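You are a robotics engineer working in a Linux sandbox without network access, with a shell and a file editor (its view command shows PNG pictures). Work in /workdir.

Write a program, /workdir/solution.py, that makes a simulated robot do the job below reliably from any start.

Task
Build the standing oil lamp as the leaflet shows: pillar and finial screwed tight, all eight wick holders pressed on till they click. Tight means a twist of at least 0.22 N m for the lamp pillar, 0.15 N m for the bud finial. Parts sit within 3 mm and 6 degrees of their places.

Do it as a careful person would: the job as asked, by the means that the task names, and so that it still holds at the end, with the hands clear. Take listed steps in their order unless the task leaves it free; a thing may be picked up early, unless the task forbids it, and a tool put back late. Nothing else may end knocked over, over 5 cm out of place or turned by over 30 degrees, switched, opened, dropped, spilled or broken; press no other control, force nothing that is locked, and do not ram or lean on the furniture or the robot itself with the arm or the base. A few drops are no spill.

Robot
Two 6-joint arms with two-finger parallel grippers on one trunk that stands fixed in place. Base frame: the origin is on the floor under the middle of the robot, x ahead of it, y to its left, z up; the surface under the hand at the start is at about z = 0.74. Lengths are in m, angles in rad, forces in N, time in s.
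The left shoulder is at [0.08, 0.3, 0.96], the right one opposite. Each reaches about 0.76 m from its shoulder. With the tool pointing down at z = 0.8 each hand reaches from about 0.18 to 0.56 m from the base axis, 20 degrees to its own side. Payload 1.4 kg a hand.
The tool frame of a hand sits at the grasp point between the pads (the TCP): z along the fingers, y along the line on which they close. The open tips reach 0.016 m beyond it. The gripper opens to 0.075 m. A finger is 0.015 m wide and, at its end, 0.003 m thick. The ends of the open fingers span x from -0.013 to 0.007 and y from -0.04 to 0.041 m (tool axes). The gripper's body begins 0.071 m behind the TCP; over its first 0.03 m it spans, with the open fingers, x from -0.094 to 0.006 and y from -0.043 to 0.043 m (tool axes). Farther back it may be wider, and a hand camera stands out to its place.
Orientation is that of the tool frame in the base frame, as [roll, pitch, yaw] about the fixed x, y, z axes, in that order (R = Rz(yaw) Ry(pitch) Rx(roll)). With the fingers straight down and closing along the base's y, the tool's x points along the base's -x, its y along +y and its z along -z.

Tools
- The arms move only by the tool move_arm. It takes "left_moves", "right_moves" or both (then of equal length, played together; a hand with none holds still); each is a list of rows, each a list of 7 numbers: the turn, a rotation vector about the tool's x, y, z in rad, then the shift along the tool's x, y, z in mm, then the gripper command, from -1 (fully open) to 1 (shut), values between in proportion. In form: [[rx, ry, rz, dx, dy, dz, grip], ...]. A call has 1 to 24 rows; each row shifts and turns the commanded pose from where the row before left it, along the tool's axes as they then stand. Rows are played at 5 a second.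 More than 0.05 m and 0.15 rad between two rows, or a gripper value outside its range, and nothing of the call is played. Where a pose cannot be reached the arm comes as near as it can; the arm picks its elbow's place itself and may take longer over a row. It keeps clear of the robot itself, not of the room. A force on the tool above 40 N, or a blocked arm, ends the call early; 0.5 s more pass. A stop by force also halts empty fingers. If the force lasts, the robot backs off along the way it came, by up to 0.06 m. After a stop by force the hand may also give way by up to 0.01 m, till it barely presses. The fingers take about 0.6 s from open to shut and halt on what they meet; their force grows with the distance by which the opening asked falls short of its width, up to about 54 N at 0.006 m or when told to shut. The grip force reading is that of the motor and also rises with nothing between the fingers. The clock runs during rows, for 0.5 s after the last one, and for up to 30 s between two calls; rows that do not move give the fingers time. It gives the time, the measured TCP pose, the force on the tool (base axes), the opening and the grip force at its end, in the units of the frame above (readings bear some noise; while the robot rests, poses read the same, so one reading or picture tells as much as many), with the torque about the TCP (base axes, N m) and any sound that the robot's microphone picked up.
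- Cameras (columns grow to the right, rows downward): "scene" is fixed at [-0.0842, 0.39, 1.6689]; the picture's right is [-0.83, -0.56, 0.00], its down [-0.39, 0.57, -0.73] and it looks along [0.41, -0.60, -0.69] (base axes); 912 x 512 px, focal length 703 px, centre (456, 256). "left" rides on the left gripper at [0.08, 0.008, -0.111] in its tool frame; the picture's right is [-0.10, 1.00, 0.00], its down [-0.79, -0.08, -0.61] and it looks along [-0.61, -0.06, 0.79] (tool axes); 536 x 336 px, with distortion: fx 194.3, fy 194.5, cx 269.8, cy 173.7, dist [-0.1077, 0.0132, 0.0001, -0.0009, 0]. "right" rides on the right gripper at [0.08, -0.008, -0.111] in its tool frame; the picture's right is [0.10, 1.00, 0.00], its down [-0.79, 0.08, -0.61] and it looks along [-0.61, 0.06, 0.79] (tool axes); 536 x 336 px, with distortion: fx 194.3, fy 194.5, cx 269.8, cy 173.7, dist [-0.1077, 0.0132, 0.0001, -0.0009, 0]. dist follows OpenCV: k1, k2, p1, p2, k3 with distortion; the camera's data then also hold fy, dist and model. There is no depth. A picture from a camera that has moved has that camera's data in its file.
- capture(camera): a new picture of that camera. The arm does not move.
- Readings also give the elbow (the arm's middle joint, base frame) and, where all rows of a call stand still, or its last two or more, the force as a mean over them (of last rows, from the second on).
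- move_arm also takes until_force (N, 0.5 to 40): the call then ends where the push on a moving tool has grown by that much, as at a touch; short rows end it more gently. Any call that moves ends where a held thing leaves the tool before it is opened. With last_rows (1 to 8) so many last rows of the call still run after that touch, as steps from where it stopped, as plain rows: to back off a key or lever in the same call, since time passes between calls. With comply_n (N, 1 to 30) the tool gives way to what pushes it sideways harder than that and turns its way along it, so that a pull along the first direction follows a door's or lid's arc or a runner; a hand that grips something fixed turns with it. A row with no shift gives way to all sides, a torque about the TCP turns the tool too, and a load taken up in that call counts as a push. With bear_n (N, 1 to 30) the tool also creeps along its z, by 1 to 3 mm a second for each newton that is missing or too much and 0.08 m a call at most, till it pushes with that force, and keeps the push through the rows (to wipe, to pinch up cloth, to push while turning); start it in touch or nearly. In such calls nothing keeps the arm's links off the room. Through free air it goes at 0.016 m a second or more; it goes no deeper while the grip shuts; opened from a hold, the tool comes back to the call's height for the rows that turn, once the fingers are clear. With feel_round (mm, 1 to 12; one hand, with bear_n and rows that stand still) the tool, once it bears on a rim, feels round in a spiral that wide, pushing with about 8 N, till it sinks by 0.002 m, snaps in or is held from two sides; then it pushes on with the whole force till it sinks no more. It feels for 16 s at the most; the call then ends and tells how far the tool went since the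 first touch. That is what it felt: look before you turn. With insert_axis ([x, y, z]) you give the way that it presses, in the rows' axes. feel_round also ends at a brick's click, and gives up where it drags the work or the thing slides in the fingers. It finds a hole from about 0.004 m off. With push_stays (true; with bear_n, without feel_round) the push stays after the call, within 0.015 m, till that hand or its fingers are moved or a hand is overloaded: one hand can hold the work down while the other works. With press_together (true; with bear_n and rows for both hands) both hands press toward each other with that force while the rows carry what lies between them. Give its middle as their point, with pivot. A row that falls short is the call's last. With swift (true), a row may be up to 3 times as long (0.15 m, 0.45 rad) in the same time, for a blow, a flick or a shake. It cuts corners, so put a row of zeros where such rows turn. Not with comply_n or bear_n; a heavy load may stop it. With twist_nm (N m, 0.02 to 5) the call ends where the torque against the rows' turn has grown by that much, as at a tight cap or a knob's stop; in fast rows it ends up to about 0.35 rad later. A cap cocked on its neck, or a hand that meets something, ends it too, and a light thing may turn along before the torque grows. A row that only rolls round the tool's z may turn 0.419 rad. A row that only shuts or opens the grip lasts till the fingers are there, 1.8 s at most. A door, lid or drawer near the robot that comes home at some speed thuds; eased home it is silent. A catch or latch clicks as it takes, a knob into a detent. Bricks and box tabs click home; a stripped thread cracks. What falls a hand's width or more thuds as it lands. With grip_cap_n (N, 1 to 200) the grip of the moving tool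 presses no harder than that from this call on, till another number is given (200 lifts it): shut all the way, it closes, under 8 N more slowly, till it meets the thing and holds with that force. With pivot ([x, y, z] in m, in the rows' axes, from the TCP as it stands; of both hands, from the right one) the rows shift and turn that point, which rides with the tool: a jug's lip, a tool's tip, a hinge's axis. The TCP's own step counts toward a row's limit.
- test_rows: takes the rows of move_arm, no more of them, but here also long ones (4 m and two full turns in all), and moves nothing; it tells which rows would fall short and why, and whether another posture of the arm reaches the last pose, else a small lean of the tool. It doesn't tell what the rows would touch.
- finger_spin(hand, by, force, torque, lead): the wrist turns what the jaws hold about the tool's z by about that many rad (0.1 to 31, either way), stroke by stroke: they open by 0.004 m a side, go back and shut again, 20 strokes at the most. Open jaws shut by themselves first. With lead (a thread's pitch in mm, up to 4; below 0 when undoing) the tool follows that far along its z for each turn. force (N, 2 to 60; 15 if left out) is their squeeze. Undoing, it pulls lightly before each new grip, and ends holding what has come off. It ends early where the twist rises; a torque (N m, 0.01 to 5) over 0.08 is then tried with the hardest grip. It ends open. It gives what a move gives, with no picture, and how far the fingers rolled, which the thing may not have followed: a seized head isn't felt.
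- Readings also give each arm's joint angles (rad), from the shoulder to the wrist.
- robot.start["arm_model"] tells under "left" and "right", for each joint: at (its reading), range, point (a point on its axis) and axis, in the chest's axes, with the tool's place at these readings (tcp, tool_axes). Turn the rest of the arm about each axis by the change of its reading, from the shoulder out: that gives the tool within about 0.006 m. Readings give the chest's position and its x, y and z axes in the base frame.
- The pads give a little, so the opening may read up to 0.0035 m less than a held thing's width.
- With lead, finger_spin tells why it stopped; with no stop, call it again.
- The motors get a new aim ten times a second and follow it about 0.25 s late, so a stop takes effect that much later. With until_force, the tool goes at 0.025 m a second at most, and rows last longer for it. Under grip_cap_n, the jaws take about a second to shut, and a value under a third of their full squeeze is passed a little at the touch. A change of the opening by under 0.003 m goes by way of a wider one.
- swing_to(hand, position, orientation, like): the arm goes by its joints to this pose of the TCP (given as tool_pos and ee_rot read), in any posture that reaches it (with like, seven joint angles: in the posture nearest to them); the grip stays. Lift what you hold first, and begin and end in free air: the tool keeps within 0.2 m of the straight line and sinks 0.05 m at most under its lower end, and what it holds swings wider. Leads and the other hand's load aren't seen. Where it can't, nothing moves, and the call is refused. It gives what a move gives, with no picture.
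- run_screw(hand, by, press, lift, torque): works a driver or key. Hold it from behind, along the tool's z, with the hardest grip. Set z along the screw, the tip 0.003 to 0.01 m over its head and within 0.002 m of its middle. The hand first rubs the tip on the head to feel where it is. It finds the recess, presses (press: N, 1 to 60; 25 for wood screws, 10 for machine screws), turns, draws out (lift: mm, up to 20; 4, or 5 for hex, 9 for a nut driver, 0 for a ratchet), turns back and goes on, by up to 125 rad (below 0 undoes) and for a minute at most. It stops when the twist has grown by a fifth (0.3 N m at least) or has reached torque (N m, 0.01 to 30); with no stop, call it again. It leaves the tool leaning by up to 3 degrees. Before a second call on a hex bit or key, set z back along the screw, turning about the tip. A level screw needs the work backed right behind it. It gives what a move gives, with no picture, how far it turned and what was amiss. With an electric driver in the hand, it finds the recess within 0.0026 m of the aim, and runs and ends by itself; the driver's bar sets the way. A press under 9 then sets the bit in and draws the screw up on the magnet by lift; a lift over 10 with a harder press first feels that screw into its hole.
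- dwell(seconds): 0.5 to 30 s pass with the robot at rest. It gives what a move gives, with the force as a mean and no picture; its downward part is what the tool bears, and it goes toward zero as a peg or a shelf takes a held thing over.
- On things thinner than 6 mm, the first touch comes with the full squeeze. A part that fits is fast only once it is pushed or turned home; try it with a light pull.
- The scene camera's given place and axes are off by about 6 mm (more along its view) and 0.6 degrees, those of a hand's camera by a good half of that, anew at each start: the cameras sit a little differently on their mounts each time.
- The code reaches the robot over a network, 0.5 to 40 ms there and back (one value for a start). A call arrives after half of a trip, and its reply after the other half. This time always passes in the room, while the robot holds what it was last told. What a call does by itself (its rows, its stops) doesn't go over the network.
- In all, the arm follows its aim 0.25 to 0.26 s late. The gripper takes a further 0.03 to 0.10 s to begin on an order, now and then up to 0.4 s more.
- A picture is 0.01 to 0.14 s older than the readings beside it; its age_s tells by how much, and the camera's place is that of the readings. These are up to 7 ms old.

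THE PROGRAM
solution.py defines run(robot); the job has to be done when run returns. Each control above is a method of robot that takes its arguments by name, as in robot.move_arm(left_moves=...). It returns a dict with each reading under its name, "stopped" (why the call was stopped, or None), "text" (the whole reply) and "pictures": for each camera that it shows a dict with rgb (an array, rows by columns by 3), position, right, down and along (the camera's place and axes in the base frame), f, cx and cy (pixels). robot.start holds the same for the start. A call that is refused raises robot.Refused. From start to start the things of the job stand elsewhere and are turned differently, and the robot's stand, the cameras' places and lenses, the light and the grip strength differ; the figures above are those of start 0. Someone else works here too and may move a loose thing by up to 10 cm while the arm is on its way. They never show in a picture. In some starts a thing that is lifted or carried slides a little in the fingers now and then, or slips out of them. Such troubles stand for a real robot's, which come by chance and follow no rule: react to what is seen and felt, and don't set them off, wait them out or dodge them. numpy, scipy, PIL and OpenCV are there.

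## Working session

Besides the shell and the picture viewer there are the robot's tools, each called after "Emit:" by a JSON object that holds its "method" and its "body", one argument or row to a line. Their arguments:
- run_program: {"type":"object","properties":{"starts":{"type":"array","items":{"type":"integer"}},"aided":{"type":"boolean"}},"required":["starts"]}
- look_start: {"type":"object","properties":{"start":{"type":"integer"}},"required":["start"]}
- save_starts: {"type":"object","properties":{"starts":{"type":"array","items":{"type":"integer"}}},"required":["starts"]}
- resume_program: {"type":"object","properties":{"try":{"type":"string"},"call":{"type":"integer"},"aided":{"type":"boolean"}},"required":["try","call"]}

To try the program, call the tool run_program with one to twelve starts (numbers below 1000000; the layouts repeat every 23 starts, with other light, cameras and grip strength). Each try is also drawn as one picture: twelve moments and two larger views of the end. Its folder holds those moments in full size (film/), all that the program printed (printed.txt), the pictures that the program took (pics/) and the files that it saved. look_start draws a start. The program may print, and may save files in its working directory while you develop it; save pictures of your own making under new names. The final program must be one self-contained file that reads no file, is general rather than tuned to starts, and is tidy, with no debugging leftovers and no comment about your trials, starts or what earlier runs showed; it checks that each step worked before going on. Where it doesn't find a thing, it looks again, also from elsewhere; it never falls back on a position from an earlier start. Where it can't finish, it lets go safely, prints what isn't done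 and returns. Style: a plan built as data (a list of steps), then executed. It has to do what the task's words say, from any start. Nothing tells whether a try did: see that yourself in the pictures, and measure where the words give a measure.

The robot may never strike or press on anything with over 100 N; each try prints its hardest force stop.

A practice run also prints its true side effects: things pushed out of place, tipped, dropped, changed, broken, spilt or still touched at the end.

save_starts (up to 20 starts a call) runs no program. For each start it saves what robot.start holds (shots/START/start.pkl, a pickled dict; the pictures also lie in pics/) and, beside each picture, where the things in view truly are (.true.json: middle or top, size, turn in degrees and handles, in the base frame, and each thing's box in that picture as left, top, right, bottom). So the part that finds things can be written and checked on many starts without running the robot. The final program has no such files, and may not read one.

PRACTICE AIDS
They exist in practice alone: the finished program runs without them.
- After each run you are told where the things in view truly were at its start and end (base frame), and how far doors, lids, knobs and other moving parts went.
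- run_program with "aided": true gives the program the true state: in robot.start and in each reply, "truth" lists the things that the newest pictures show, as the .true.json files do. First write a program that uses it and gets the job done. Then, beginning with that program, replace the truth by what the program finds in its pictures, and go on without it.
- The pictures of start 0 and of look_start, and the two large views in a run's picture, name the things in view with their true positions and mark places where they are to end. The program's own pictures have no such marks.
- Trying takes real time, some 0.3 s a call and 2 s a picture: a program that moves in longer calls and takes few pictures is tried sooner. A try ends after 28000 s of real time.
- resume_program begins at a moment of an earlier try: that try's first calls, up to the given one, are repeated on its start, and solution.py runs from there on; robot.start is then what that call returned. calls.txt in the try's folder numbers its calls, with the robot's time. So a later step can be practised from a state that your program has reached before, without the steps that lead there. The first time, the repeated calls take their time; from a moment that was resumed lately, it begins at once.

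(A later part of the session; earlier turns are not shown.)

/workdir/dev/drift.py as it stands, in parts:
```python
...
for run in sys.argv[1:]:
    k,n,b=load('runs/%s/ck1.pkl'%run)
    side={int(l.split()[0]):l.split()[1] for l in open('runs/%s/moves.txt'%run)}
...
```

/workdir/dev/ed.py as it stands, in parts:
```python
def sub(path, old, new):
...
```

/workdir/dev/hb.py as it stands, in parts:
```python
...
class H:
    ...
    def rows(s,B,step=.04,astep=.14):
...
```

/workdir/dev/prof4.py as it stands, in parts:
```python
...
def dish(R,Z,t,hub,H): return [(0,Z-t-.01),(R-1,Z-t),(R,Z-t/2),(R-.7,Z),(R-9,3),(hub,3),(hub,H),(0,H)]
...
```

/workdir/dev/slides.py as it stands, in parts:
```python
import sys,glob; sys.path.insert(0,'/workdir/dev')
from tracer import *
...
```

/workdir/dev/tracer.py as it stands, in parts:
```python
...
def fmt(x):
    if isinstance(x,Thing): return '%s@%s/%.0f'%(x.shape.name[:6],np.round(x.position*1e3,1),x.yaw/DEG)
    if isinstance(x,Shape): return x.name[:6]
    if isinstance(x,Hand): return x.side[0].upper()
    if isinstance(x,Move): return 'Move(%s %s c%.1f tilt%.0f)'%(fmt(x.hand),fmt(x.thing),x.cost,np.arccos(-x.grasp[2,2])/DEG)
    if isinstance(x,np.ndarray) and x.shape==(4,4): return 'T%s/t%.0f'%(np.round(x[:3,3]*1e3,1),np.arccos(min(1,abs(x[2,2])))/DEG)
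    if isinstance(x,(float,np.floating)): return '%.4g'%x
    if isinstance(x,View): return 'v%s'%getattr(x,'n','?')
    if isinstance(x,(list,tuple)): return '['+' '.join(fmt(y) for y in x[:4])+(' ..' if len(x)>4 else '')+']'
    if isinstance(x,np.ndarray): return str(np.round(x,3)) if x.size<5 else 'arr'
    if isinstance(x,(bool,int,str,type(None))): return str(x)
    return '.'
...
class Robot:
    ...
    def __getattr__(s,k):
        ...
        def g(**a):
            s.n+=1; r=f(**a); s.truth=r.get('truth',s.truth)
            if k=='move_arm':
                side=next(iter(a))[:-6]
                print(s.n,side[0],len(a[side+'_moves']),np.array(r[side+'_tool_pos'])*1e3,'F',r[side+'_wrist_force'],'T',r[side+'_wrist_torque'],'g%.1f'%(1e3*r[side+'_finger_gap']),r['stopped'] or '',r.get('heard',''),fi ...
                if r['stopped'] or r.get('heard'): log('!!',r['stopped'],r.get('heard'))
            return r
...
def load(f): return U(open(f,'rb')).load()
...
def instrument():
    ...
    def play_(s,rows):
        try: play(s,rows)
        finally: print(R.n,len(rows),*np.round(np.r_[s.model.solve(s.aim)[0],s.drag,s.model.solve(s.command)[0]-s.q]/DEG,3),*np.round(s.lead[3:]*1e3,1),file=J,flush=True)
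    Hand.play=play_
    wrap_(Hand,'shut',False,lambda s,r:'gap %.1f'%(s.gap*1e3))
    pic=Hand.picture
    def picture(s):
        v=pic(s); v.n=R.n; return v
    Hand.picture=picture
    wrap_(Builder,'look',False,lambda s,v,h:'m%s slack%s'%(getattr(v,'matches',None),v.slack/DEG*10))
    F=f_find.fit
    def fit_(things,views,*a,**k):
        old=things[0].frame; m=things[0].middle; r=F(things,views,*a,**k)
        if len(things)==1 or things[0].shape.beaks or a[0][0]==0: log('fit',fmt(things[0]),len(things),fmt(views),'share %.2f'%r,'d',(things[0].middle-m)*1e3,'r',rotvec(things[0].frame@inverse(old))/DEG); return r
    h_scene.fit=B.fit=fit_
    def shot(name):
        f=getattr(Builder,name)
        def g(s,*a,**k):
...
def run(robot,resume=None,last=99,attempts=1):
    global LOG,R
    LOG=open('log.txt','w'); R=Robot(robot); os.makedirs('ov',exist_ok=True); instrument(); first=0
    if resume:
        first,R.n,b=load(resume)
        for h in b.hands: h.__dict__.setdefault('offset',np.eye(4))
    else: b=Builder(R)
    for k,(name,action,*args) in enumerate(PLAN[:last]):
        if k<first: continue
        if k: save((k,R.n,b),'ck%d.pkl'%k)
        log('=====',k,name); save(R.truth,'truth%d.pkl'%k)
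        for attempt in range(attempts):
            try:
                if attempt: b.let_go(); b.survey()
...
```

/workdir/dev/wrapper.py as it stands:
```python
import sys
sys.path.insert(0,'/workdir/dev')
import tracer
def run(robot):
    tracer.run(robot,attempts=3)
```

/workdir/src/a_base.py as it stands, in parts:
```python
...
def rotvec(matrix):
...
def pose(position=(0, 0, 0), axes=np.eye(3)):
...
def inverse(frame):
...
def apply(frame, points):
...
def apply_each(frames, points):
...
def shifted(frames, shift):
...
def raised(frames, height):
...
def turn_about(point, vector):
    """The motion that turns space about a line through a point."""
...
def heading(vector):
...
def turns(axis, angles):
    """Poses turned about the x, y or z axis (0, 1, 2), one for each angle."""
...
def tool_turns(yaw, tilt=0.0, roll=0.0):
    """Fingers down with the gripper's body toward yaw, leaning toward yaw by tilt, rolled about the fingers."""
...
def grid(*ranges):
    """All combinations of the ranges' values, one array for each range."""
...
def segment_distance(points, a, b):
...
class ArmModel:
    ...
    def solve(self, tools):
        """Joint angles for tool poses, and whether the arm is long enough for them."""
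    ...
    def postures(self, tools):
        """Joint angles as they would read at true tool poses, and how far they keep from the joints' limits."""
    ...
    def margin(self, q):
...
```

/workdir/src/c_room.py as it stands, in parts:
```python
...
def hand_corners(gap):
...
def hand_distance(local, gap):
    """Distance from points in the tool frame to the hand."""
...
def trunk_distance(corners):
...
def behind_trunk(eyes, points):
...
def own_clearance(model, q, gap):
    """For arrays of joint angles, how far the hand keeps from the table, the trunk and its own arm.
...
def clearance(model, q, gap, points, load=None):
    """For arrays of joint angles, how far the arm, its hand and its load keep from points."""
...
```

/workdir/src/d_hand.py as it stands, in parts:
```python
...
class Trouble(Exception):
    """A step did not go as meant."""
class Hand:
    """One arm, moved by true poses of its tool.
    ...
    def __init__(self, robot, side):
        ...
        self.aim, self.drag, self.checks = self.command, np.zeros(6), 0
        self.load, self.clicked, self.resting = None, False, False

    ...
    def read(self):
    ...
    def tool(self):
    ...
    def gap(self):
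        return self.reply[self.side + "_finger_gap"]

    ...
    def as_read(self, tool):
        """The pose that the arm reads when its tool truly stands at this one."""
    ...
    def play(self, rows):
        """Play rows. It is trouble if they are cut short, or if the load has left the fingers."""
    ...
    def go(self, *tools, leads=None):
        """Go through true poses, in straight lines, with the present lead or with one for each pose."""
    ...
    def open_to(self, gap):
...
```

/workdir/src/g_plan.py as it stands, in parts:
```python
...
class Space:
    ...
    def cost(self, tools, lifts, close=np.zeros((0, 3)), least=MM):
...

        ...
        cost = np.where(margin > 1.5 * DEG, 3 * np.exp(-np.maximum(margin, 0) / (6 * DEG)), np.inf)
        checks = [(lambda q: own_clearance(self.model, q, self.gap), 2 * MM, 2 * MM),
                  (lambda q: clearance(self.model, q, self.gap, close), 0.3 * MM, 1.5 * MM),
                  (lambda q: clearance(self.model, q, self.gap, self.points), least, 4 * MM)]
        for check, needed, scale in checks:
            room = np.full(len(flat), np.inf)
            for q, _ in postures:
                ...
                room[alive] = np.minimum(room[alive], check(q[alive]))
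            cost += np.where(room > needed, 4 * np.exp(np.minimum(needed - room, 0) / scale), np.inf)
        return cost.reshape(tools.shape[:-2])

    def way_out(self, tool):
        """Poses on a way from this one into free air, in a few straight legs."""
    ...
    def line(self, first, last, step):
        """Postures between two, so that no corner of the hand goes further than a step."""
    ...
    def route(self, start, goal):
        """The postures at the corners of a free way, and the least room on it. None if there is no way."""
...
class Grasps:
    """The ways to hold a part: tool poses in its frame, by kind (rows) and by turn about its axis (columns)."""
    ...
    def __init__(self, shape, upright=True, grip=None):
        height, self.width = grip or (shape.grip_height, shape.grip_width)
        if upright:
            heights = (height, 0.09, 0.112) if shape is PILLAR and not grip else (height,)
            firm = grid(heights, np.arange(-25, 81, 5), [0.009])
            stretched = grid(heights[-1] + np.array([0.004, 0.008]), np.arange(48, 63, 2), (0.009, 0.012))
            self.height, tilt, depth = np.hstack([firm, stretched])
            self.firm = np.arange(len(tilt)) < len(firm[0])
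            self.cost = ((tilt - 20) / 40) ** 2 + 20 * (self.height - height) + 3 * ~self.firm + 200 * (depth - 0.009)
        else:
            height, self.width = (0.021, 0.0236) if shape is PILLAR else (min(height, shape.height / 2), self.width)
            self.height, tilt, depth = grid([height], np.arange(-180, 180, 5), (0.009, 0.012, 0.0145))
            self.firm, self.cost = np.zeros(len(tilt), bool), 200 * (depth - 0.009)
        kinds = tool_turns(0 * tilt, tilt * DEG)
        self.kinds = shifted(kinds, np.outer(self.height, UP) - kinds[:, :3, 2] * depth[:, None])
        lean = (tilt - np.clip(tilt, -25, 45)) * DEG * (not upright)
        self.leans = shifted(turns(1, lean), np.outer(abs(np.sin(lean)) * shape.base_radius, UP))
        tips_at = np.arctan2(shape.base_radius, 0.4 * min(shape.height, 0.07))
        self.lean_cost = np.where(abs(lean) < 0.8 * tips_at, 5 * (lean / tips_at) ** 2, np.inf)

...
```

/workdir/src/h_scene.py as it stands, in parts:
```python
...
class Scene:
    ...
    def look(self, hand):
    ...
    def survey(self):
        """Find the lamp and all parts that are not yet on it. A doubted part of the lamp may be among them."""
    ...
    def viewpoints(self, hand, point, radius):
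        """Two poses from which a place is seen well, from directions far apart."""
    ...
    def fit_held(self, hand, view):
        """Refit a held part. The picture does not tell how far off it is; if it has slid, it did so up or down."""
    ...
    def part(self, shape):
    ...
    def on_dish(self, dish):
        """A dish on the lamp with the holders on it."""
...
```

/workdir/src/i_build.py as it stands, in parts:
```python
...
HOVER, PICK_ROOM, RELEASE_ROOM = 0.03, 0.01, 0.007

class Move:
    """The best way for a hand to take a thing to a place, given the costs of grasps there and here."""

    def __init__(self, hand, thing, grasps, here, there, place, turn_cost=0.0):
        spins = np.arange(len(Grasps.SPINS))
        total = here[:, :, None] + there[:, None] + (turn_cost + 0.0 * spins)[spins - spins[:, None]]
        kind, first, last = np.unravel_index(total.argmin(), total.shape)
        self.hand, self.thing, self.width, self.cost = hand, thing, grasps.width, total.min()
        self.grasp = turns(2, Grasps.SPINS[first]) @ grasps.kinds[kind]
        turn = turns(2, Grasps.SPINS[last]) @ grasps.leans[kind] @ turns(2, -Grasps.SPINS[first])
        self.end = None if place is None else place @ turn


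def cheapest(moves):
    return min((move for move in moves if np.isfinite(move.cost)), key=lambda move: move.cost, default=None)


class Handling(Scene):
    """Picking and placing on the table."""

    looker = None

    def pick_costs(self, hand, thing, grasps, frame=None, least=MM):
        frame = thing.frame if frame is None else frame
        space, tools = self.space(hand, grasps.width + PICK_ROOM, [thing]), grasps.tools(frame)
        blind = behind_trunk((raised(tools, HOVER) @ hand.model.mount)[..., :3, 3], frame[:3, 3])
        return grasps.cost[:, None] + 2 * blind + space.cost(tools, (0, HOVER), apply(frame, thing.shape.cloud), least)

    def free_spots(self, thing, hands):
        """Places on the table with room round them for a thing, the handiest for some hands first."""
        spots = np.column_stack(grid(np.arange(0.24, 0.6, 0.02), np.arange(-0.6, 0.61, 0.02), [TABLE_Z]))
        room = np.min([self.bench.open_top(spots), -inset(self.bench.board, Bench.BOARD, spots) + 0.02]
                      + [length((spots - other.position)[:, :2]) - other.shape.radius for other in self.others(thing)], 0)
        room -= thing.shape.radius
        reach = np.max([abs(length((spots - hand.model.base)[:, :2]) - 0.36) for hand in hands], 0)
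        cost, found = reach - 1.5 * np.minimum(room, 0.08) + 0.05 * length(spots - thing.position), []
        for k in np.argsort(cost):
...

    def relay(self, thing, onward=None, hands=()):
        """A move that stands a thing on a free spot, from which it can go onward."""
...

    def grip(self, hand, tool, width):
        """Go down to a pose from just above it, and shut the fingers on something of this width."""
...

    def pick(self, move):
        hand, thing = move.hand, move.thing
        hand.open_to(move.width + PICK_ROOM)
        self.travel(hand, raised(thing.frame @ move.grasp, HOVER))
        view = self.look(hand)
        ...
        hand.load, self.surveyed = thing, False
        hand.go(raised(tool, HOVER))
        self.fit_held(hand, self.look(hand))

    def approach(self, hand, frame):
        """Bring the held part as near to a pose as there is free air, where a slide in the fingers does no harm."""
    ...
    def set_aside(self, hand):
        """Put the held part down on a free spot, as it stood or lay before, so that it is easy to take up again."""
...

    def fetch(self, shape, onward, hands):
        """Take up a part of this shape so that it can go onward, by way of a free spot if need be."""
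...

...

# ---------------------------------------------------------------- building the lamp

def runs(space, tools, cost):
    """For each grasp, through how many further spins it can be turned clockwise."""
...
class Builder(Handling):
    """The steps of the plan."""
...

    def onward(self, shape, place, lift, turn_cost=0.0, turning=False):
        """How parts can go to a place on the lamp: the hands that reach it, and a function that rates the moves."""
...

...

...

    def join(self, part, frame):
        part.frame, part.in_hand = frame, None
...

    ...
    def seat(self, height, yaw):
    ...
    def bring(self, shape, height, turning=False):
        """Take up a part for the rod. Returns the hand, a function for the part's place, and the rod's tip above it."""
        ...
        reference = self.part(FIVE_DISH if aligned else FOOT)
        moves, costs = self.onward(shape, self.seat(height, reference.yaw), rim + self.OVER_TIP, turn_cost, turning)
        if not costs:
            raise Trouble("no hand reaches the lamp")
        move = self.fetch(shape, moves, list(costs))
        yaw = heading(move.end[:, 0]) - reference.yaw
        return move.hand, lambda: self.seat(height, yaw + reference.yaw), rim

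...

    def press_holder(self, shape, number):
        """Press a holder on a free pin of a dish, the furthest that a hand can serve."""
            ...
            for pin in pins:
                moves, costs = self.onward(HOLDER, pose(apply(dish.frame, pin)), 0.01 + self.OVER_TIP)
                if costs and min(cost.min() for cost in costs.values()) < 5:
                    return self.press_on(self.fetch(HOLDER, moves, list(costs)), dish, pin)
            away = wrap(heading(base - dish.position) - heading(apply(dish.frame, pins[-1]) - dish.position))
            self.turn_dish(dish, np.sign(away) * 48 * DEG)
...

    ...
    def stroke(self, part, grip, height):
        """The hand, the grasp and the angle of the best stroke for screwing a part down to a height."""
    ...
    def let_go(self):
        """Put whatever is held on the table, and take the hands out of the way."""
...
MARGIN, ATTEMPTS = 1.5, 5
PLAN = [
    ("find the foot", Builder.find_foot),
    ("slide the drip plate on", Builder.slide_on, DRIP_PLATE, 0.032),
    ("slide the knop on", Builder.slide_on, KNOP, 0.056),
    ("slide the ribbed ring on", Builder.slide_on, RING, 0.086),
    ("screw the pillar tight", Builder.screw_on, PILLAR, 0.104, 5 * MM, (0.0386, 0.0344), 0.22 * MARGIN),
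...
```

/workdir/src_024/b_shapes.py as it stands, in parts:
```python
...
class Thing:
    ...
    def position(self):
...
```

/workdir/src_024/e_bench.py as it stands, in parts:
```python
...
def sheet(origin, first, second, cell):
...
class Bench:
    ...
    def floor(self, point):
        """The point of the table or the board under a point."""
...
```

```bash
cd /workdir; cat > /tmp/e3.py <<'EOF'
import sys; sys.path.insert(0,'/workdir/dev')
from ed import sub
s=open('/workdir/src/i_build.py').read()
a=s.index('class Move:'); b=s.index('    def free_spots(')
s=s[:a]+'''class Move:
    """The best way for a hand to take a thing to a place, given the costs of the grasps here and there."""

    def __init__(self, hand, thing, grasps, here, there, place, turn_cost=0.0, final=False):
        spins = np.arange(len(Grasps.SPINS))
        total = here[:, :, None] + there[:, None] + (turn_cost + 0.0 * spins)[spins - spins[:, None]]
        kind, first, last = np.unravel_index(total.argmin(), total.shape)
        self.hand, self.thing, self.width, self.cost, self.final = hand, thing, grasps.width, total.min(), final
        self.grasp = turns(2, Grasps.SPINS[first]) @ grasps.kinds[kind]
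        turn = turns(2, Grasps.SPINS[last]) @ grasps.leans[kind] @ turns(2, -Grasps.SPINS[first])
        self.end = None if place is None else place @ turn


class Goal:
    """A place on the lamp, with the costs of the grasps there for each hand that reaches it."""

    def __init__(self, grasps, place, costs, turn_cost):
        self.grasps, self.place, self.costs, self.turn_cost = grasps, place, costs, turn_cost

    def move(self, hand, thing, here):
        return Move(hand, thing, self.grasps, here, self.costs[hand], self.place, self.turn_cost, final=True)


class Handling(Scene):
    """Picking and placing on the table."""

    def pick_costs(self, hand, thing, grasps, frame=None, least=MM):
        """How awkward each grasp is for taking up a thing. Grasps like those that have failed cost more."""
        frame = thing.frame if frame is None else frame
        space, tools = self.space(hand, grasps.width + PICK_ROOM, [thing]), grasps.tools(frame)
        cost = space.cost(tools, (0, HOVER), apply(frame, thing.shape.cloud), least) + grasps.cost[:, None]
        for failure in hand.failures:
            cost += 5 * np.exp(-np.sum(((tools - failure) / (0.6, 0.6, 0.6, 0.03)) ** 2, (-2, -1)))
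        return cost + 2 * behind_trunk((raised(tools, HOVER) @ hand.model.mount)[..., :3, 3], frame[:3, 3])

'''+s[b:]
a=s.index('    def relay('); b=s.index('    def grip(')
s=s[:a]+'''    def relays(self, hand, thing, grasps, here, goal):
        """Moves that stand a thing on a free spot, from which it can go on to a goal."""
        space = self.space(hand, grasps.width + RELEASE_ROOM, [thing])
        for spot in self.free_spots(thing, [hand, *goal.costs]) if np.isfinite(here.min()) else ():
            there = space.cost(grasps.tools(spot, True), (0, HOVER)) + grasps.lean_cost[:, None]
            move = Move(hand, thing, grasps, here, there + 2, spot)
            if np.isfinite(move.cost):
                move.cost += min(goal.move(then, thing, self.pick_costs(then, thing, goal.grasps, spot)).cost
                                 for then in goal.costs)
            yield move
            if move.cost < here.min() + 8:
                break

    def next_move(self, things, hands, goal):
        """The easiest move for one of some things: to the goal, to a free spot, or just out of a tight spot."""
        grasps = {thing: Grasps(thing.shape, thing.upright) for thing in things}
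        picks = [(hand, thing, self.pick_costs(hand, thing, grasps[thing])) for hand in hands for thing in things]
        moves = [goal.move(hand, thing, here) for hand, thing, here in picks if thing.upright and hand in goal.costs]
        if not any(move.cost < 8 for move in moves):
            for hand, thing, here in sorted(picks, key=lambda pick: pick[2].min())[:3]:
                moves += self.relays(hand, thing, grasps[thing], here, goal)
        if not any(move.cost < 16 for move in moves):
            for hand, thing, _ in picks:
                here = self.pick_costs(hand, thing, grasps[thing], least=-4 * MM)
                moves.append(Move(hand, thing, grasps[thing], here, np.full(here.shape, 14.0), None))
        return min(moves, key=lambda move: move.cost)

'''+s[b:]
a=s.index('    def fetch('); b=s.index('# ---------------------------------------------------------------- building the lamp')
s=s[:a]+'''    def choose(self, shape, goal):
        """The next move for a part of this shape, after a close look at that part."""
        things = [thing for thing in self.loose if thing.shape is shape]
        if not things:
            raise Trouble(f"no {shape.name} is to be seen")
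        for tolerance in (4, 8, 100):
            rough = self.next_move(things, self.hands, goal)
            self.inspect(rough.hand, rough.thing)
            move = self.next_move([rough.thing], [rough.hand], goal)
            if move.cost < rough.cost + tolerance:
                return move
        raise Trouble(f"the {shape.name} cannot be grasped")

    def fetch(self, shape, goal):
        """Take up a part of this shape so that it can go to a goal, by way of a free spot if need be."""
        for _ in range(4):
            move = self.choose(shape, goal)
            self.pick(move)
            if move.final:
                return move
            if move.end is None:
                self.set_aside(move.hand)
            else:
                self.put_down(move.hand, move.end)
        raise Trouble(f"the {shape.name} cannot be brought within reach")


'''+s[b:]
a=s.index('    def onward('); b=s.index('    def join(')
s=s[:a]+'''    def goal(self, shape, place, lift, turn_cost=0.0, turning=False):
        """Rate the grasps for bringing a part down by a lift to a place on the lamp, in sight of the hand's camera."""
        grasps, costs, above = Grasps(shape), {}, place[:3, 3] + lift * UP
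        tools, screen = grasps.tools(place), np.vstack([part.points for part in self.lamp])
        for hand in self.hands:
            space, cost = self.space(hand, grasps.width + RELEASE_ROOM), np.full(tools.shape[:2], np.inf)
            cost[grasps.firm] = space.cost(tools[grasps.firm], (0, lift / 2, lift))
            if turning:
                cost += 1.5 * np.maximum(6 - runs(space, tools, cost), 0)
            eyes = (raised(tools, lift) @ hand.model.mount)[..., None, :3, 3]
            cost += 2 * np.any(segment_distance(screen[screen[:, 2] > above[2]], above, eyes) < 0.009, -1)
            if np.isfinite(cost.min()):
                costs[hand] = cost
        return Goal(grasps, place, costs, turn_cost)

'''+s[b:]
open('/workdir/src/i_build.py','w').write(s)
sub('src/i_build.py','''        moves, costs = self.onward(shape, self.seat(height, reference.yaw), rim + self.OVER_TIP, turn_cost, turning)
        if not costs:
            raise Trouble("no hand reaches the lamp")
        move = self.fetch(shape, moves, list(costs))
''','''        goal = self.goal(shape, self.seat(height, reference.yaw), rim + self.OVER_TIP, turn_cost, turning)
        if not goal.costs:
            raise Trouble("no hand reaches the lamp")
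        move = self.fetch(shape, goal)
''')
sub('src/i_build.py','''                moves, costs = self.onward(HOLDER, pose(apply(dish.frame, pin)), 0.01 + self.OVER_TIP)
                if costs and min(cost.min() for cost in costs.values()) < 5:
                    return self.press_on(self.fetch(HOLDER, moves, list(costs)), dish, pin)
''','''                goal = self.goal(HOLDER, pose(apply(dish.frame, pin)), 0.01 + self.OVER_TIP)
                if any(cost.min() < 5 for cost in goal.costs.values()):
                    return self.press_on(self.fetch(HOLDER, goal), dish, pin)
''')
sub('src/i_build.py','''        hand, thing = move.hand, move.thing
        hand.open_to(move.width + PICK_ROOM)
''','''        """Take up a thing. The grasp counts as a failure till the thing is lifted."""
        hand, thing = move.hand, move.thing
        hand.failures.append(thing.frame @ move.grasp)
        hand.open_to(move.width + PICK_ROOM)
''')
sub('src/i_build.py','''        hand.go(raised(tool, HOVER))
        self.fit_held(hand, self.look(hand))
''','''        hand.go(raised(tool, HOVER))
        self.fit_held(hand, self.look(hand))
        hand.failures.pop()
''')
sub('src/d_hand.py','self.load, self.clicked, self.resting = None, False, False','self.load, self.failures, self.clicked, self.resting = None, [], False, False')
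sub('src/g_plan.py','''        checks = [(lambda q: own_clearance(self.model, q, self.gap), 2 * MM, 2 * MM),
                  (lambda q: clearance(self.model, q, self.gap, close), 0.3 * MM, 1.5 * MM),
                  (lambda q: clearance(self.model, q, self.gap, self.points), least, 4 * MM)]
        for check, needed, scale in checks:
''','''        checks = [(lambda q: own_clearance(self.model, q, self.gap), 2 * MM, 2 * MM, 2 * MM),
                  (lambda q: clearance(self.model, q, self.gap, close), 0.3 * MM, 0.3 * MM, 1.5 * MM),
                  (lambda q: clearance(self.model, q, self.gap, self.points), least, MM, 4 * MM)]
        for check, needed, tight, scale in checks:
''')
sub('src/g_plan.py','4 * np.exp(np.minimum(needed - room, 0) / scale)','4 * np.exp((tight - np.maximum(room, needed)) / scale)')
s=open('/workdir/src/g_plan.py').read()
a=s.index('        if upright:'); b=s.index('        lean = (tilt')
s=s[:a]+'''        if upright:
            heights = (height, 0.09, 0.112) if shape is PILLAR and not grip else (height,)
            higher = heights[-1] + np.array((0.0, 0.003) if shape is HOLDER else (0.004, 0.008))
            firm = grid(heights, np.arange(-25, 81 if grip or shape is PILLAR else 51, 5), [0.009], [0.0])
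            stretched = grid(higher, np.arange(48, 63, 2), (0.009, 0.012), [0.0])
            cramped = grid([height + 0.001], np.arange(-20, 41, 10), [0.009], (-0.003, 0.003))
            self.height, tilt, depth, aside = np.hstack([firm, stretched, cramped])
            self.firm = np.arange(len(tilt)) < len(firm[0])
            self.cost = ((tilt - 20) / 40) ** 2 + 20 * (self.height - height) + 3 * ~self.firm + 200 * (depth - 0.009)
        else:
            height, self.width = (0.021, 0.0236) if shape is PILLAR else (min(height, shape.height / 2), self.width)
            self.height, tilt, depth, aside = grid([height], np.arange(-180, 180, 5), (0.009, 0.012, 0.0145), [0.0])
            self.firm, self.cost = np.zeros(len(tilt), bool), 200 * (depth - 0.009)
        kinds = tool_turns(0 * tilt, tilt * DEG)
        self.kinds = shifted(kinds, np.c_[aside, 0 * aside, self.height] - kinds[:, :3, 2] * depth[:, None])
'''+s[b:]
s=s.replace('self.height, tilt, depth','level, tilt, depth').replace('self.height - height','level - height').replace('0 * aside, self.height','0 * aside, level')
open('/workdir/src/g_plan.py','w').write(s)
open('/workdir/src/i_build.py','a').write('''

def carry_out(builder, name, action, *arguments):
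    """Do one step. After trouble, clear the hands and look at everything afresh before the next attempt."""
    for attempt in range(ATTEMPTS):
        try:
            if attempt:
                builder.let_go()
                builder.survey()
            action(builder, *arguments)
            return True
        except Exception as trouble:
            print(f"Trouble in the step '{name}': {trouble}")
    return False


def run(robot):
    builder = Builder(robot)
    for number, step in enumerate(PLAN):
        if not carry_out(builder, *step):
            try:
                builder.let_go()
            except Exception as trouble:
                print(f"The hands could not be cleared: {trouble}")
            print("Not done:", "; ".join(name for name, *_ in PLAN[number:]))
            return
    print("The lamp is built.")
''')
sub('dev/tracer.py',"'Move(%s %s c%.1f tilt%.0f)'%(fmt(x.hand),fmt(x.thing),x.cost,","'Move(%s %s %s c%.1f tilt%.0f)'%('final' if x.final else 'brush' if x.end is None else 'relay',fmt(x.hand),fmt(x.thing),x.cost,")
sub('dev/tracer.py',"""'m%s slack%s'%(getattr(v,'matches',None),v.slack/DEG*10)""","""'slack%s'%(v.slack/DEG*10)""")
sub('dev/tracer.py',"for h in b.hands: h.__dict__.setdefault('offset',np.eye(4))","for h in b.hands: h.__dict__.setdefault('failures',[]); h.__dict__.setdefault('checks',0)\n        b.__dict__.setdefault('surveyed',False)")
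sub('dev/tracer.py',"try: play(s,rows)","try: play(s,rows)")
EOF
python /tmp/e3.py; cat > dev/dry.py <<'EOF'
"""Plan a whole job from a survey checkpoint without the robot."""
import sys,time; sys.path.insert(0,'/workdir/dev')
import tracer
from tracer import *
class Dry(Builder):
    def travel(s,hand,tool):
        space=s.space(hand); ent=space.way_out(tool)[::-1]; lv=space.way_out(hand.tool)
        q=hand.model.postures(np.array([lv[-1],ent[0]]))[0]
        if space.route(*q) is None: s.out.append('NOWAY')
        s.put(hand,tool)
    def put(s,hand,tool):
        r=hand.as_read(tool); hand.reply=dict(hand.reply); hand.reply[hand.side+'_tool_pos']=r[:3,3]; hand.reply[hand.side+'_ee_rot']=Rotation.from_matrix(r[:3,:3]).as_euler('xyz')
    def gap(s,hand,g): hand.reply=dict(hand.reply); hand.reply[hand.side+'_finger_gap']=g
    def inspect(s,hand,thing):
        try: s.viewpoints(hand,thing.middle,thing.shape.radius)
        except Trouble: s.out.append('NOVIEW')
    def pick(s,m):
        h,t=m.hand,m.thing; tool=t.frame@m.grasp; q,mg=h.model.postures(tool); sp=s.space(h,m.width+PICK_ROOM,[t])
        room=clearance(h.model,q[None],sp.gap,sp.points)[0]; own=own_clearance(h.model,q[None],sp.gap)[0]
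        on=m.grasp[:3,3]+m.grasp[:3,2]*.009
        tag='%s%s%.0f'%('' if m.final else 'BRUSH' if m.end is None else 'relay',h.side[0].upper(),m.cost)
        if m.cost>8 or not m.final: tag+='(%s%s t%.0f h%.0f m%.0f r%.1f o%.1f)'%('' if t.upright else 'lying ',np.int32(t.position[:2]*1e3),np.arccos(-tool[2,2])/DEG,on[2]*1e3,mg/DEG,room*1e3,own*1e3)
        s.out.append(tag); s.gap(h,m.width+PICK_ROOM)
        if FULL: s.travel(h,raised(tool,HOVER))
        s.put(h,raised(tool,HOVER)); s.gap(h,m.width)
        t.in_hand=inverse(m.grasp); t.rest=shifted(t.frame,-s.bench.floor(t.middle)); s.loose.remove(t); h.load=t
    def put_down(s,h,end):
        t=h.load
        if FULL: s.travel(h,raised(end@inverse(t.in_hand),HOVER))
        h.load=None; t.frame=pose(s.bench.floor(end[:3,3]),rot(UP*heading(end[:,0]))) if end[2,2]>.8 else end; s.loose.append(t)
    def drop(s,h,place,lift):
        t=h.load
        if FULL: s.travel(h,raised(place@inverse(t.in_hand),lift))
        h.load=None; s.join(t,place)
    def slide_on(s,shape,height):
        h,place,rim=s.bring(shape,height); s.drop(h,place(),rim+.014)
    def screw_on(s,shape,height,thread,grip,torque):
        h,place,rim=s.bring(shape,height+thread,True); s.drop(h,place(),rim+.014); p=s.part(shape)
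        h,g,span=s.stroke(p,grip,height); s.out.append('%s%.0fdeg'%(h.side[0],span/DEG)); p.frame=s.seat(height,0)
    def press_on(s,m,dish,pin): s.drop(m.hand,pose(apply(dish.frame,pin),m.end[:3,:3]),.02)
    def turn_dish(s,dish,angle):
        s.out.append('TURN%.0f'%(angle/DEG)); T=turn_about(dish.position,UP*angle)
        for p in s.on_dish(dish): p.frame=T@p.frame
    def align_dishes(s): pass
    def park_hands(s): pass
FULL='full' in sys.argv
for f in sys.argv[1:]:
    if f=='full': continue
    k,n,b=load('runs/%s/ck1.pkl'%f); b.__class__=Dry; b.out=[]; t0=time.time()
    for h in b.hands: h.failures=[]; h.checks=0; h.slack=np.zeros(6); h.offset=np.eye(4)
    for name,action,*args in PLAN[1:-1]:
        b.out.append('|'+(args[0].name[:4] if args and action.__name__!='press_holder' else ''))
        try: getattr(b,action.__name__)(*args)
        except Trouble as e: b.out.append('TROUBLE %s'%e); break
    print(f,' '.join(b.out),'%.0fs'%(time.time()-t0),flush=True)
EOF
export OMP_NUM_THREADS=1; (python dev/dry.py 024_start{1,2,4,7} > /tmp/d1.txt 2>&1 & python dev/dry.py 024_start{9,13,15,19} > /tmp/d2.txt 2>&1; wait); cat /tmp/d1.txt /tmp/d2.txt
```

```text
024_start1 |drip R4 |knop R1 |ribb R2 |pill R1 r108deg |five R3 | L4 | R4 | L3 | R3 | R3 |balu R2 |thre relayR11([ 776 -271] t56 h25 m3 r11.1 o9.7) R2 | L5 | R4 | TURN-48 TURN-48 R5 | |fini R1 r108deg 55s
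024_start2 |drip R1 |knop R1 |ribb R1 |pill R0 r156deg |five R2 | R3 | R3 | R2 | R2 | R3 |balu R1 |thre R2 | relayR10(lying [ 313 -450] t35 h16 m34 r11.7 o2.6) R2 | BRUSHR24([ 202 -389] t15 h13 m26 r-1.8 o5.7) R3 | BRUSHR26(lying [ 228 -383] t20 h11 m48 r-2.4 o4.3) relayR10(lying [ 309 -551] t35 h16 m43 r40.0 o2.6) R3 | |fini R0 r132deg 55s
024_start4 |drip R1 |knop R1 |ribb R1 |pill R0 r144deg |five R2 | R3 | R3 | R2 | R2 | R2 |balu R1 |thre R2 | R3 | R4 | BRUSHR23([ 278 -421] t48 h18 m19 r0.6 o10.1) R3 | |fini R0 r132deg 45s
024_start7 |drip L2 |knop L4 |ribb L1 |pill L3 l144deg |five L2 | L3 | L3 | L3 | L3 | L3 |balu L1 |thre relayR6([ 696 -107] t45 h16 m12 r40.0 o7.5) L2 | L6 | relayR11([336 141] t15 h13 m14 r2.6 o6.1) L5 | relayR12([492  80] t48 h16 m38 r2.6 o8.1) L3 | |fini L1 l132deg 70s
024_start9 |drip R3 |knop L1 |ribb L2 |pill R1 l120deg |five L3 | L5 | R4 | L4 | R3 | L3 |balu L2 |thre relayR9([ 756 -243] t54 h24 m12 r40.0 o14.4) L2 | L3 | TURN48 L7 | relayR13([741 -89] t54 h18 m3 r14.8 o8.6) L4 | |fini R5 l120deg 47s
024_start13 |drip R3 |knop L1 |ribb L2 |pill L1 l108deg |five L2 | R4 | L4 | R3 | L3 | L3 |balu L2 |thre R3 | relayR14([ 750 -145] t54 h18 m8 r40.0 o8.6) L6 | relayR11(lying [412 -92] t50 h17 m31 r15.1 o2.5) L3 | TURN48 BRUSHR22([423  31] t25 h13 m36 r-1.3 o5.5) L4 | |fini R5 l120deg 133s
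024_start15 |drip R1 |knop R1 |ribb R2 |pill R0 r156deg |five R2 | R3 | R3 | R3 | R2 | R2 |balu R1 |thre R2 | R3 | relayR12(lying [ 332 -386] t35 h16 m41 r9.7 o2.6) R4 | relayR12([ 392 -246] t48 h16 m19 r2.6 o8.1) R3 | |fini R1 r132deg 104s
024_start19 |drip R2 |knop L1 |ribb L2 |pill R0 l132deg |five L2 | R3 | L3 | R2 | L3 | R3 |balu TROUBLE the baluster cannot be grasped 43s
```

```bash
cd /workdir; cat dev/trunk.py; grep -n "meet" -B6 runs/024_start2/log.txt | head -40; grep -n "balust" runs/024_start19/log.txt | head; ls runs/016_start0 runs/017_start0 runs/020_start0
```

```text
import sys,glob; sys.path.insert(0,'/workdir/dev')
from tracer import *
fs=glob.glob('runs/018_start*/ov/*.pkl')
X,Z=grid(np.arange(.14,.17,.004),np.arange(.78,.92,.004)); tot=np.zeros(len(X)); cnt=np.zeros(len(X)); n=0
ys=np.arange(-.36,.361,.01); keep=[]
for f in fs:
    v=load(f)[0]
    if v.eye[0]>.155 or abs(v.eye[1])>.5: continue
    rgb=np.float32(v.rgb); dark=np.float32((rgb.max(2)<95)&(np.ptp(rgb,axis=2)<14)); dark[hand_pixels(v)>0]=.5
    P=np.stack([X[:,None]+0*ys,0*X[:,None]+ys,Z[:,None]+0*ys],-1)
    a=v.project(P-(.004,0,0)); b_=v.project(P+(.004,0,0)); ok=v.inside(a,3)&v.inside(b_,3)&(((P-v.eye)@v.camera[:3,2])>.02)
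    d=(sample(dark,a)-sample(dark,b_))*ok; tot+=d.sum(1); cnt+=ok.sum(1); n+=1; keep.append((d.sum(1),f))
s=tot/(cnt+50)
for i in np.argsort(-tot)[:6]: print(n,X[i].round(3),Z[i].round(3),tot[i],cnt[i])
i=tot.argmax(); keep.sort(key=lambda k:-k[0][i]); ims=[]
for d,f in [keep[0],keep[2]]:
    v=load(f)[0]; im=np.uint8(v.rgb[...,::-1]).copy(); print(f,v.eye*1e3)
    for y in np.arange(-.45,.451,.05):
        p=v.project(np.array([X[i],y,Z[i]])); cv2.circle(im,tuple(np.int32(p)),2,(255,0,255),-1); cv2.putText(im,'%d'%round(y*100),tuple(np.int32(p)),0,.35,(0,255,255))
    ims.append(im)
cv2.imwrite('view/t.png',np.hstack(ims))
1023:1474 2312 ===== 11 slide the baluster on
1024:1474 2312 fetch(balust . [R L])
1025:1474 2312  next_move([balust@[184.  106.5 740. ]/0] . [R L]) -> [Move(L balust@[184.  106.5 740. ]/0 c6.3 tilt25) True] 
1026:1474 2312  inspect(L balust@[184.  106.5 740. ]/0)
1032:1481 2323   fit balust@[184.8 105.8 739.8]/0 1 [v1479 v1481] share 0.65 d [ 0.8 -0.7 -0.2] r [0. 0. 0.]
1033:1481 2324  next_move([balust@[184.8 105.8 739.8]/0] . [R L]) -> [Move(L balust@[184.8 105.8 739.8]/0 c5.3 tilt25) True] 
1034:1481 2324  pick(Move(L balust@[184.8 105.8 739.8]/0 c5.3 tilt25))
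1042:1499 2340   fit balust@[184.1 104.9 771.8]/0 1 [v1499] share 0.66 d [0.  0.3 4. ] r [-0. -0.  0.]
1043:1499 2340   fit balust@[184.7 104.8 768. ]/0 1 [v1499] share 0.67 d [0.1 0.1 0. ] r [-0.   0.6 -0. ]
1047:1503 2354  fit balust@[464.4  35.2 982.3]/-156 1 [v1503] share 0.58 d [ 0.  -0.1 -0. ] r [0. 0. 0.]
runs/016_start0:
calls.txt
ck1.pkl
ck2.pkl
ck3.pkl
ck4.pkl
ck5.pkl
ck6.pkl
ck7.pkl
fail.pkl
film
film.png
log.txt
moves.txt
ov
pics
printed.txt
solution.py
truth0.pkl
truth1.pkl
truth2.pkl
truth3.pkl
truth4.pkl
truth5.pkl
truth6.pkl
truth7.pkl

runs/017_start0:
calls.txt
ck10.pkl
ck11.pkl
ck12.pkl
ck13.pkl
ck14.pkl
ck15.pkl
ck16.pkl
ck17.pkl
ck18.pkl
ck19.pkl
ck7.pkl
ck8.pkl
ck9.pkl
fail.pkl
film
film.png
log.txt
moves.txt
ov
pics
printed.txt
solution.py
truth10.pkl
truth11.pkl
truth12.pkl
truth13.pkl
truth14.pkl
truth15.pkl
truth16.pkl
truth17.pkl
truth18.pkl
truth19.pkl
truth7.pkl
truth8.pkl
truth9.pkl

runs/020_start0:
calls.txt
film
film.png
fr.pkl
pics
printed.txt
solution.py
```

```bash
cd /workdir; grep -n "TROUBLE" -B5 runs/024_start2/log.txt | cut -c1-330 | head -60; cat runs/024_start2/printed.txt | cut -c1-400 | head; grep -n "refus\|Refus\|body" runs/024_start2/calls.txt | cut -c1-300 | head
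```

```text
994-1313 2139   travel(. T[ 229.5 -406.5  809. ]/t15) -> None miss [ 0.  -0.2 -0.1  3.4 -2.7  1.4]
995-1314 2140   look(R) -> v1314 m147 slack[-0.4  0.3  0.3 -0.  -2.5 -0.2]
996-1315 2143   travel(. T[ 218.3 -365.5  852.3]/t25) -> None miss [-0.7 -0.3 -0.3  5.5 -3.   2.2]
997-1316 2143   look(R) -> v1316 m90 slack[-1.3  0.3 -0.2 -0.1 -1.1 -0.9]
998-1316 2143   fit wick h@[ 202.1 -389.7  740.1]/0 1 [v1314 v1316] share 0.81 d [-0.9  0.2  0. ] r [-0. -0. -0.]
999:1316 2144 TROUBLE the wick holder cannot be brought within reach
--
1154-1447 2368   travel(. T[ 232.6 -298.1  871.7]/t45) -> None miss [-1.6 -0.4 -0.3  4.1 -1.4  9.6]
1155-1448 2369   look(L) -> v1448 m40 slack[ 1.  -0.3 -0.3 -0.3 -1.3  0.3]
1156-1449 2369   travel(. T[ 232.6 -298.1  871.7]/t45) -> None miss [-1.6 -0.4 -0.2  3.9 -1.3  9.6]
1157-1450 2370   look(L) -> v1450 m43 slack[ 1.  -0.3 -0.3 -0.4 -1.3  0.3]
1158-1450 2370   fit wick h@[ 202.7 -390.1  740. ]/0 1 [v1448 v1450] share 0.73 d [ 0.5 -0.6  0. ] r [0. 0. 0.]
1159:1450 2371 TROUBLE the wick holder cannot be brought within reach
--
1255-1532 2517   look(R) -> v1532 m178 slack[-1.1  1.4  0.5 -1.1 -2.4  0.8]
1256-1532 2517   fit wick h@[ 202.5 -389.4  740. ]/0 1 [v1529 v1532] share 0.81 d [-0.2  1.  -0. ] r [-0. -0. -0.]
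1257-1532 2518  next_move([wick h@[ 202.5 -389.4  740. ]/0 wick h@[ 229.5 -383.5  746.8]/160] . [R]) -> [Move(R wick h@[ 202.5 -389.4  740. ]/0 c11.1 tilt5) True] 
1258-1532 2518  pick(Move(R wick h@[ 202.5 -389.4  740. ]/0 c11.1 tilt5))
1259-1537 2524    settle(T[ 222.  -400.6  814.6]/t5 0.002) -> None miss [-0.1  0.  -0.1  1.6 -0.2 -0.2]
1260:1538 2524 TROUBLE right hand out of reach, approached as far as the arm can
14 press holder 2 on the three-beaked dish TROUBLE the wick holder cannot be brought within reach call 1316
14 press holder 2 on the three-beaked dish TROUBLE the wick holder cannot be brought within reach call 1450
14 press holder 2 on the three-beaked dish TROUBLE right hand out of reach, approached as far as the arm can call 1538
```

```bash
cd /workdir; cat > dev/tr2.py <<'EOF'
import sys,pickle; sys.path.insert(0,'/workdir/src')
from i_build import *
def run(robot):
    rng=np.random.default_rng(0); out=[]
    for side in ('right','left'):
        h=Hand(robot,side); m=h.model; n=0
        while n<60:
            y=-m.mirror*rng.uniform(0.0,.62); gap=rng.choice([.024,.045])
            T=shifted(tool_turns(rng.uniform(-3.14,3.14),rng.uniform(-25,50)*DEG),(.30,y,rng.choice([.755,.76,.79,.82])))
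            xs=np.arange(0,.2,.001); line=np.array([shifted(T,(-x,0,0)) for x in xs]); q,ok=m.solve(line)
            d=trunk_distance(apply_each(line,hand_corners(gap)))
            if d[0]<.02 or d.min()>0: continue
            k=np.argmax(d<.016)
            if not (ok&(m.margin(q)>3*DEG))[k:k+25].all() or k+25>len(xs): continue
            n+=1; g=1-2*gap/.075
            if g!=h.grip: h.open_to(gap)
            P=[raised(line[max(k-30,0)],.12),line[k]]+list(line[k+1:k+23]); rows=[]; c=h.command
            for p in P:
                ch=inverse(c)@p; c=p; rows.append([*rotvec(ch),*(ch[:3,3]*1e3),g])
            try: r=robot.test_rows(**{side+'_moves':rows})
            except robot.Refused as e: print('refused',e); continue
            if n<4: print(r['text'][:700])
            out.append((side,gap,P,r['text']))
    pickle.dump(out,open('tr.pkl','wb'))
EOF
cat > solution.py <<'EOF'
import sys; sys.path.insert(0,'/workdir/dev')
from tr2 import run
EOF
```

```text
(no output)
```

Emit:
{"method": "run_program", "body": {
  "starts": [0],
  "aided": true
}}

```text
start 0: the program ran to its end; ended at 76 s after 181 calls; force stops 0; side effects: none; picture: runs/028_start0/film.png
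truly, at the start (base frame, m): oil lamp foot middle [0.44, -0.35, 0.797], turned -81.0 degrees; drip plate middle [0.45, -0.505, 0.752], turned -90.0 degrees; pot-shaped knop middle [0.313, -0.215, 0.755], turned 178.0 degrees; ribbed ring middle [0.422, -0.014, 0.749], turned -72.0 degrees; five-beaked oil dish middle [0.428, -0.17, 0.752], turned -90.0 degrees; lamp baluster middle [0.548, -0.113, 0.756], turned -40.0 degrees; three-beaked oil dish middle [0.45, -0.67, 0.751], turned 86.0 degrees; lamp pillar middle [0.331, -0.573, 0.804], turned -10.0 degrees; bud finial middle [0.31, -0.681, 0.764], turned 163.0 degrees; wick holder middle [0.219, -0.263, 0.755], turned -85.0 degrees; wick holder middle [0.218, -0.563, 0.755], turned 172.0 degrees; wick holder middle [0.228, -0.158, 0.755], turned 114.0 degrees; wick holder middle [0.278, -0.638, 0.755], turned 111.0 degrees; wick holder middle [0.523, -0.165, 0.755], turned -111.0 degrees; wick holder middle [0.264, -0.117, 0.755], turned -75.0 degrees; wick holder middle [0.311, -0.167, 0.755], turned -170.0 degrees
truly, at the end (base frame, m): oil lamp foot middle [0.44, -0.35, 0.797], turned -81.0 degrees; drip plate middle [0.45, -0.505, 0.752], turned -90.0 degrees; pot-shaped knop middle [0.313, -0.215, 0.755], turned 178.0 degrees; ribbed ring middle [0.422, -0.014, 0.749], turned -72.0 degrees; five-beaked oil dish middle [0.428, -0.17, 0.752], turned -90.0 degrees; lamp baluster middle [0.548, -0.113, 0.756], turned -40.0 degrees; three-beaked oil dish middle [0.45, -0.67, 0.751], turned 86.0 degrees; lamp pillar middle [0.331, -0.573, 0.804], turned -10.0 degrees; bud finial middle [0.31, -0.681, 0.764], turned 163.0 degrees; wick holder middle [0.219, -0.263, 0.755], turned -85.0 degrees; wick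 holder middle [0.218, -0.563, 0.755], turned 172.0 degrees; wick holder middle [0.228, -0.158, 0.755], turned 114.0 degrees; wick holder middle [0.278, -0.638, 0.755], turned 111.0 degrees; wick holder middle [0.523, -0.165, 0.755], turned -111.0 degrees; wick holder middle [0.264, -0.117, 0.755], turned -75.0 degrees; wick holder middle [0.311, -0.167, 0.755], turned -170.0 degrees
right hand would fall short: row 24 (row 24: the arm would meet the robot's body; short by 0.003 m and 0.0 rad; no clear posture reaches the last pose from here; it does with the tool turned by [-0.244, 0.087, -0.07] rad about the base axes)
every row is in reach
right hand would fall short: row 21, 22, 23, 24 (row 21: the arm would meet the robot's body; short by 0.004 m and 0.0 rad; no clear posture reaches the last pose from here; it does with the tool turned by [-0.105, 0.244, 0.017] rad about the base axes)
every row is in reach
every row is in reach
every row is in reach
```

```bash
cd /workdir; cp dev/wrapper.py solution.py; cat > dev/tr3.py <<'EOF'
import sys,pickle,re; sys.path.insert(0,'/workdir/src')
from i_build import *
np.set_printoptions(precision=1,suppress=True,linewidth=200)
D=pickle.load(open('runs/028_start0/tr.pkl','rb')); rows=[]
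E=np.vstack([sheet((.165,-.45,z),(0,.9,0),(0,0,1e-4),.002) for z in(.78,.88)]+[sheet((.165,y,.78),(0,0,.1),(0,1e-4,0),.002) for y in(-.45,.45)]+[sheet((0,y,z),(.165,0,0),(0,1e-4,0),.002) for y in(-.45,.45) for z in(.78,.88)])
for side,gap,P,t in D:
    m=re.search(r'fall short: row (\d+)',t); k=int(m.group(1))-1 if m else 23
    T=P[k]; c=apply(T,hand_corners(gap)); d=(abs(c-TRUNK_MIDDLE)-TRUNK_SIZE/2).max(-1); L=apply(inverse(T),E); e=hand_distance(L,gap)
    rows.append((d.min()*1e3,e.min()*1e3,k if m else 99,side[0],gap,hand_corners(gap)[d.argmin()]*1e3,c[d.argmin()]*1e3,L[e.argmin()]*1e3,'body' in t))
for r in sorted(rows,key=lambda r:-r[0]):
    if r[2]!=99: print('%.1f %.1f'%r[:2],*r[2:])
print('free:',np.array(sorted((r[0],r[1]) for r in rows if r[2]==99)).T)
EOF
python dev/tr3.py
```

```text
46.6 44.0 0 l 0.045 [  6.5 -25.5  16. ] [210.9  -5.7 926.6] [  7.  -43.6 169.4] False
45.0 44.0 0 r 0.045 [ 6.5 25.5 16. ] [210.  -14.  897.8] [  7.1  36.3 144.1] False
15.8 16.1 1 r 0.024 [  6.5 -43.  -64. ] [ 180.8 -316.   882.8] [ 22.6 -41.3 -63.2] True
15.4 29.7 1 r 0.024 [ 6.5 15.  16. ] [ 180.4 -257.7  805.6] [ 36.   40.3 -54. ] True
15.3 14.6 1 r 0.045 [   6.5   43.  -101. ] [ 180.3 -183.1  890.8] [ 21.7  46.1 -90.7] True
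15.2 15.4 1 r 0.045 [  6.5 -43.  -64. ] [ 180.2 -388.9  883.1] [ 21.4 -47.1 -62.3] True
15.2 14.0 1 r 0.024 [  6.5 -43.  -64. ] [ 180.2 -370.7  881.7] [ 21.9 -41.8 -65.2] True
-1.4 2.0 18 l 0.045 [  6.5 -45.5 -52. ] [163.6  81.  841.4] [ -2.4 -44.9 -90. ] True
-1.4 4.9 18 l 0.045 [  6.5  45.5 -52. ] [163.6 196.9 804.9] [ 101.2   26.8 -146.3] True
-2.0 -2.0 18 r 0.045 [-94.  -45.5 -52. ] [ 163.  -379.4  834.7] [ -93.   -41.5 -100.2] True
-2.2 2.0 19 l 0.045 [-94.  -45.5 -52. ] [162.8 -37.6 846.9] [-92.5 -44.3 -91. ] True
-2.5 4.1 19 r 0.045 [-94.   45.5 -52. ] [ 162.5 -234.   785.9] [-82.8  45.2 -43.6] True
-2.8 -2.0 19 l 0.045 [-94.   45.5 -52. ] [162.2 412.5 837. ] [-90.8  42.9 -94.9] True
-3.0 -2.0 20 r 0.045 [  6.5  45.5 -52. ] [ 162.  -417.4  841.4] [  6.9  40.9 -90.7] True
-3.3 -10.0 20 l 0.024 [   6.5   43.  -101. ] [161.7 404.2 854. ] [-48.4  34.1 -72.2] True
-3.3 4.1 20 r 0.045 [ 113.  -22. -133.] [ 161.7 -291.1  814.2] [-20.5 -49.5 -51. ] True
-3.7 -4.0 21 r 0.045 [  6.5  45.5 -52. ] [ 161.3 -309.8  841.5] [  5.3  38.1 -90.5] True
-3.7 -2.0 20 r 0.045 [-94.  -45.5 -52. ] [ 161.3 -408.3  839.4] [-93.3 -40.2 -92.6] True
-3.8 -6.0 23 r 0.045 [  6.5  45.5 -52. ] [ 161.2 -356.3  841.4] [  3.8  35.  -90.5] True
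-3.8 4.5 20 l 0.045 [-94.   45.5 -52. ] [161.2 390.2 827.3] [ -92.5   44.3 -105.7] True
-4.0 -4.0 22 l 0.045 [  6.5  39.5 -38. ] [161.  375.9 797.4] [  3.2  27.8 -20.4] True
-4.1 -4.0 21 r 0.045 [  6.5  45.5 -52. ] [160.9 -39.6 842.2] [  5.7  31.8 -89.9] True
-4.4 -1.0 21 l 0.045 [  6.5  45.5 -52. ] [160.6 376.1 810.1] [  5.6  31.9 -19.4] True
-4.4 -2.0 23 r 0.024 [  6.5 -43.  -64. ] [ 160.6 -352.1  813.8] [ -93.8  -36.7 -100.9] True
-4.8 -5.0 23 l 0.024 [  6.5  29.  -38. ] [160.2 248.6 797.5] [  1.5  18.  -21.1] True
-5.5 -2.0 22 r 0.045 [-94.  -45.5 -52. ] [ 159.5 -370.8  848.6] [-93.3 -40.8 -83.5] True
-5.5 -4.0 22 r 0.045 [  6.5  39.5 -38. ] [ 159.5 -431.3  798.4] [  2.5  27.5 -20.1] True
-5.9 -2.0 22 l 0.045 [-94.   45.5 -52. ] [159.1 384.5 857.5] [-92.4  42.4 -75.1] True
-6.0 17.3 23 l 0.045 [ 6.5 25.5 16. ] [159.  252.5 806.9] [ 23.5  47.2 -55.4] True
-6.1 -3.0 23 l 0.045 [  6.5  45.5 -52. ] [158.9 259.8 842.4] [ 2.7 24.3 10.5] True
-6.6 -2.0 23 r 0.045 [ -94.   43. -101.] [ 158.4 -237.3  872.3] [ -77.4   42.2 -101.9] True
-6.9 -8.0 23 l 0.024 [  76.   22. -129.] [158.1 425.  804.6] [  47.7    5.1 -131. ] True
free: [[ -6.9  -6.8  -6.7  -6.7  -6.7  -6.7  -6.6  -6.6  -6.6  -6.6  -6.6  -6.6  -6.6  -6.6  -6.5  -6.5  -6.5  -6.4  -6.4  -6.4  -6.4  -6.4  -6.3  -6.3  -6.3  -6.3  -6.3  -6.2  -6.2  -6.1  -6.1  -6.1
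   -6.1  -6.   -6.   -5.5  -5.1  -4.5  -4.3  -4.3  -4.2  -3.9  -3.7  -3.6  -3.5  -3.4  -3.4  -2.5  -2.3  -1.7  -1.4  -1.3  -1.1  -1.   -0.9  -0.8  -0.3  -0.    0.5   0.6   1.2   1.4   1.8   2.5
    2.5   3.3   3.4   3.6   4.4   4.6   4.8   5.5   6.    6.3   6.6   7.5   7.9   8.2   8.3   8.7   9.1   9.6  10.2  11.4  11.7  12.4  13.2  15.4]
 [ -1.4  14.   10.8  -4.5  20.   -6.    8.8  -1.   -8.   -2.   14.1  -6.   -2.    7.2  -2.    2.8  -1.4  -4.   -6.   -6.3  -8.   -4.   24.7  13.4   4.5   6.3  -6.   -4.   -2.   -1.   -6.   -6.
    2.  -12.   -8.9  -6.   -6.   -4.    1.   -3.   -2.8  -4.5  -2.   -6.   -4.5  -3.2  -2.   -6.   -6.    1.    2.2 -16.  -16.   -4.   -2.    3.3  -2.   -5.7  -2.   -2.   -4.    4.   -4.2   2.
    3.6   2.8   2.8   4.    1.    4.9  -4.   -2.2   5.7  -2.    6.    2.8  -2.2   4.    2.   -2.2   1.    6.3   8.   -2.    2.   12.   12.2  14.6]]
```

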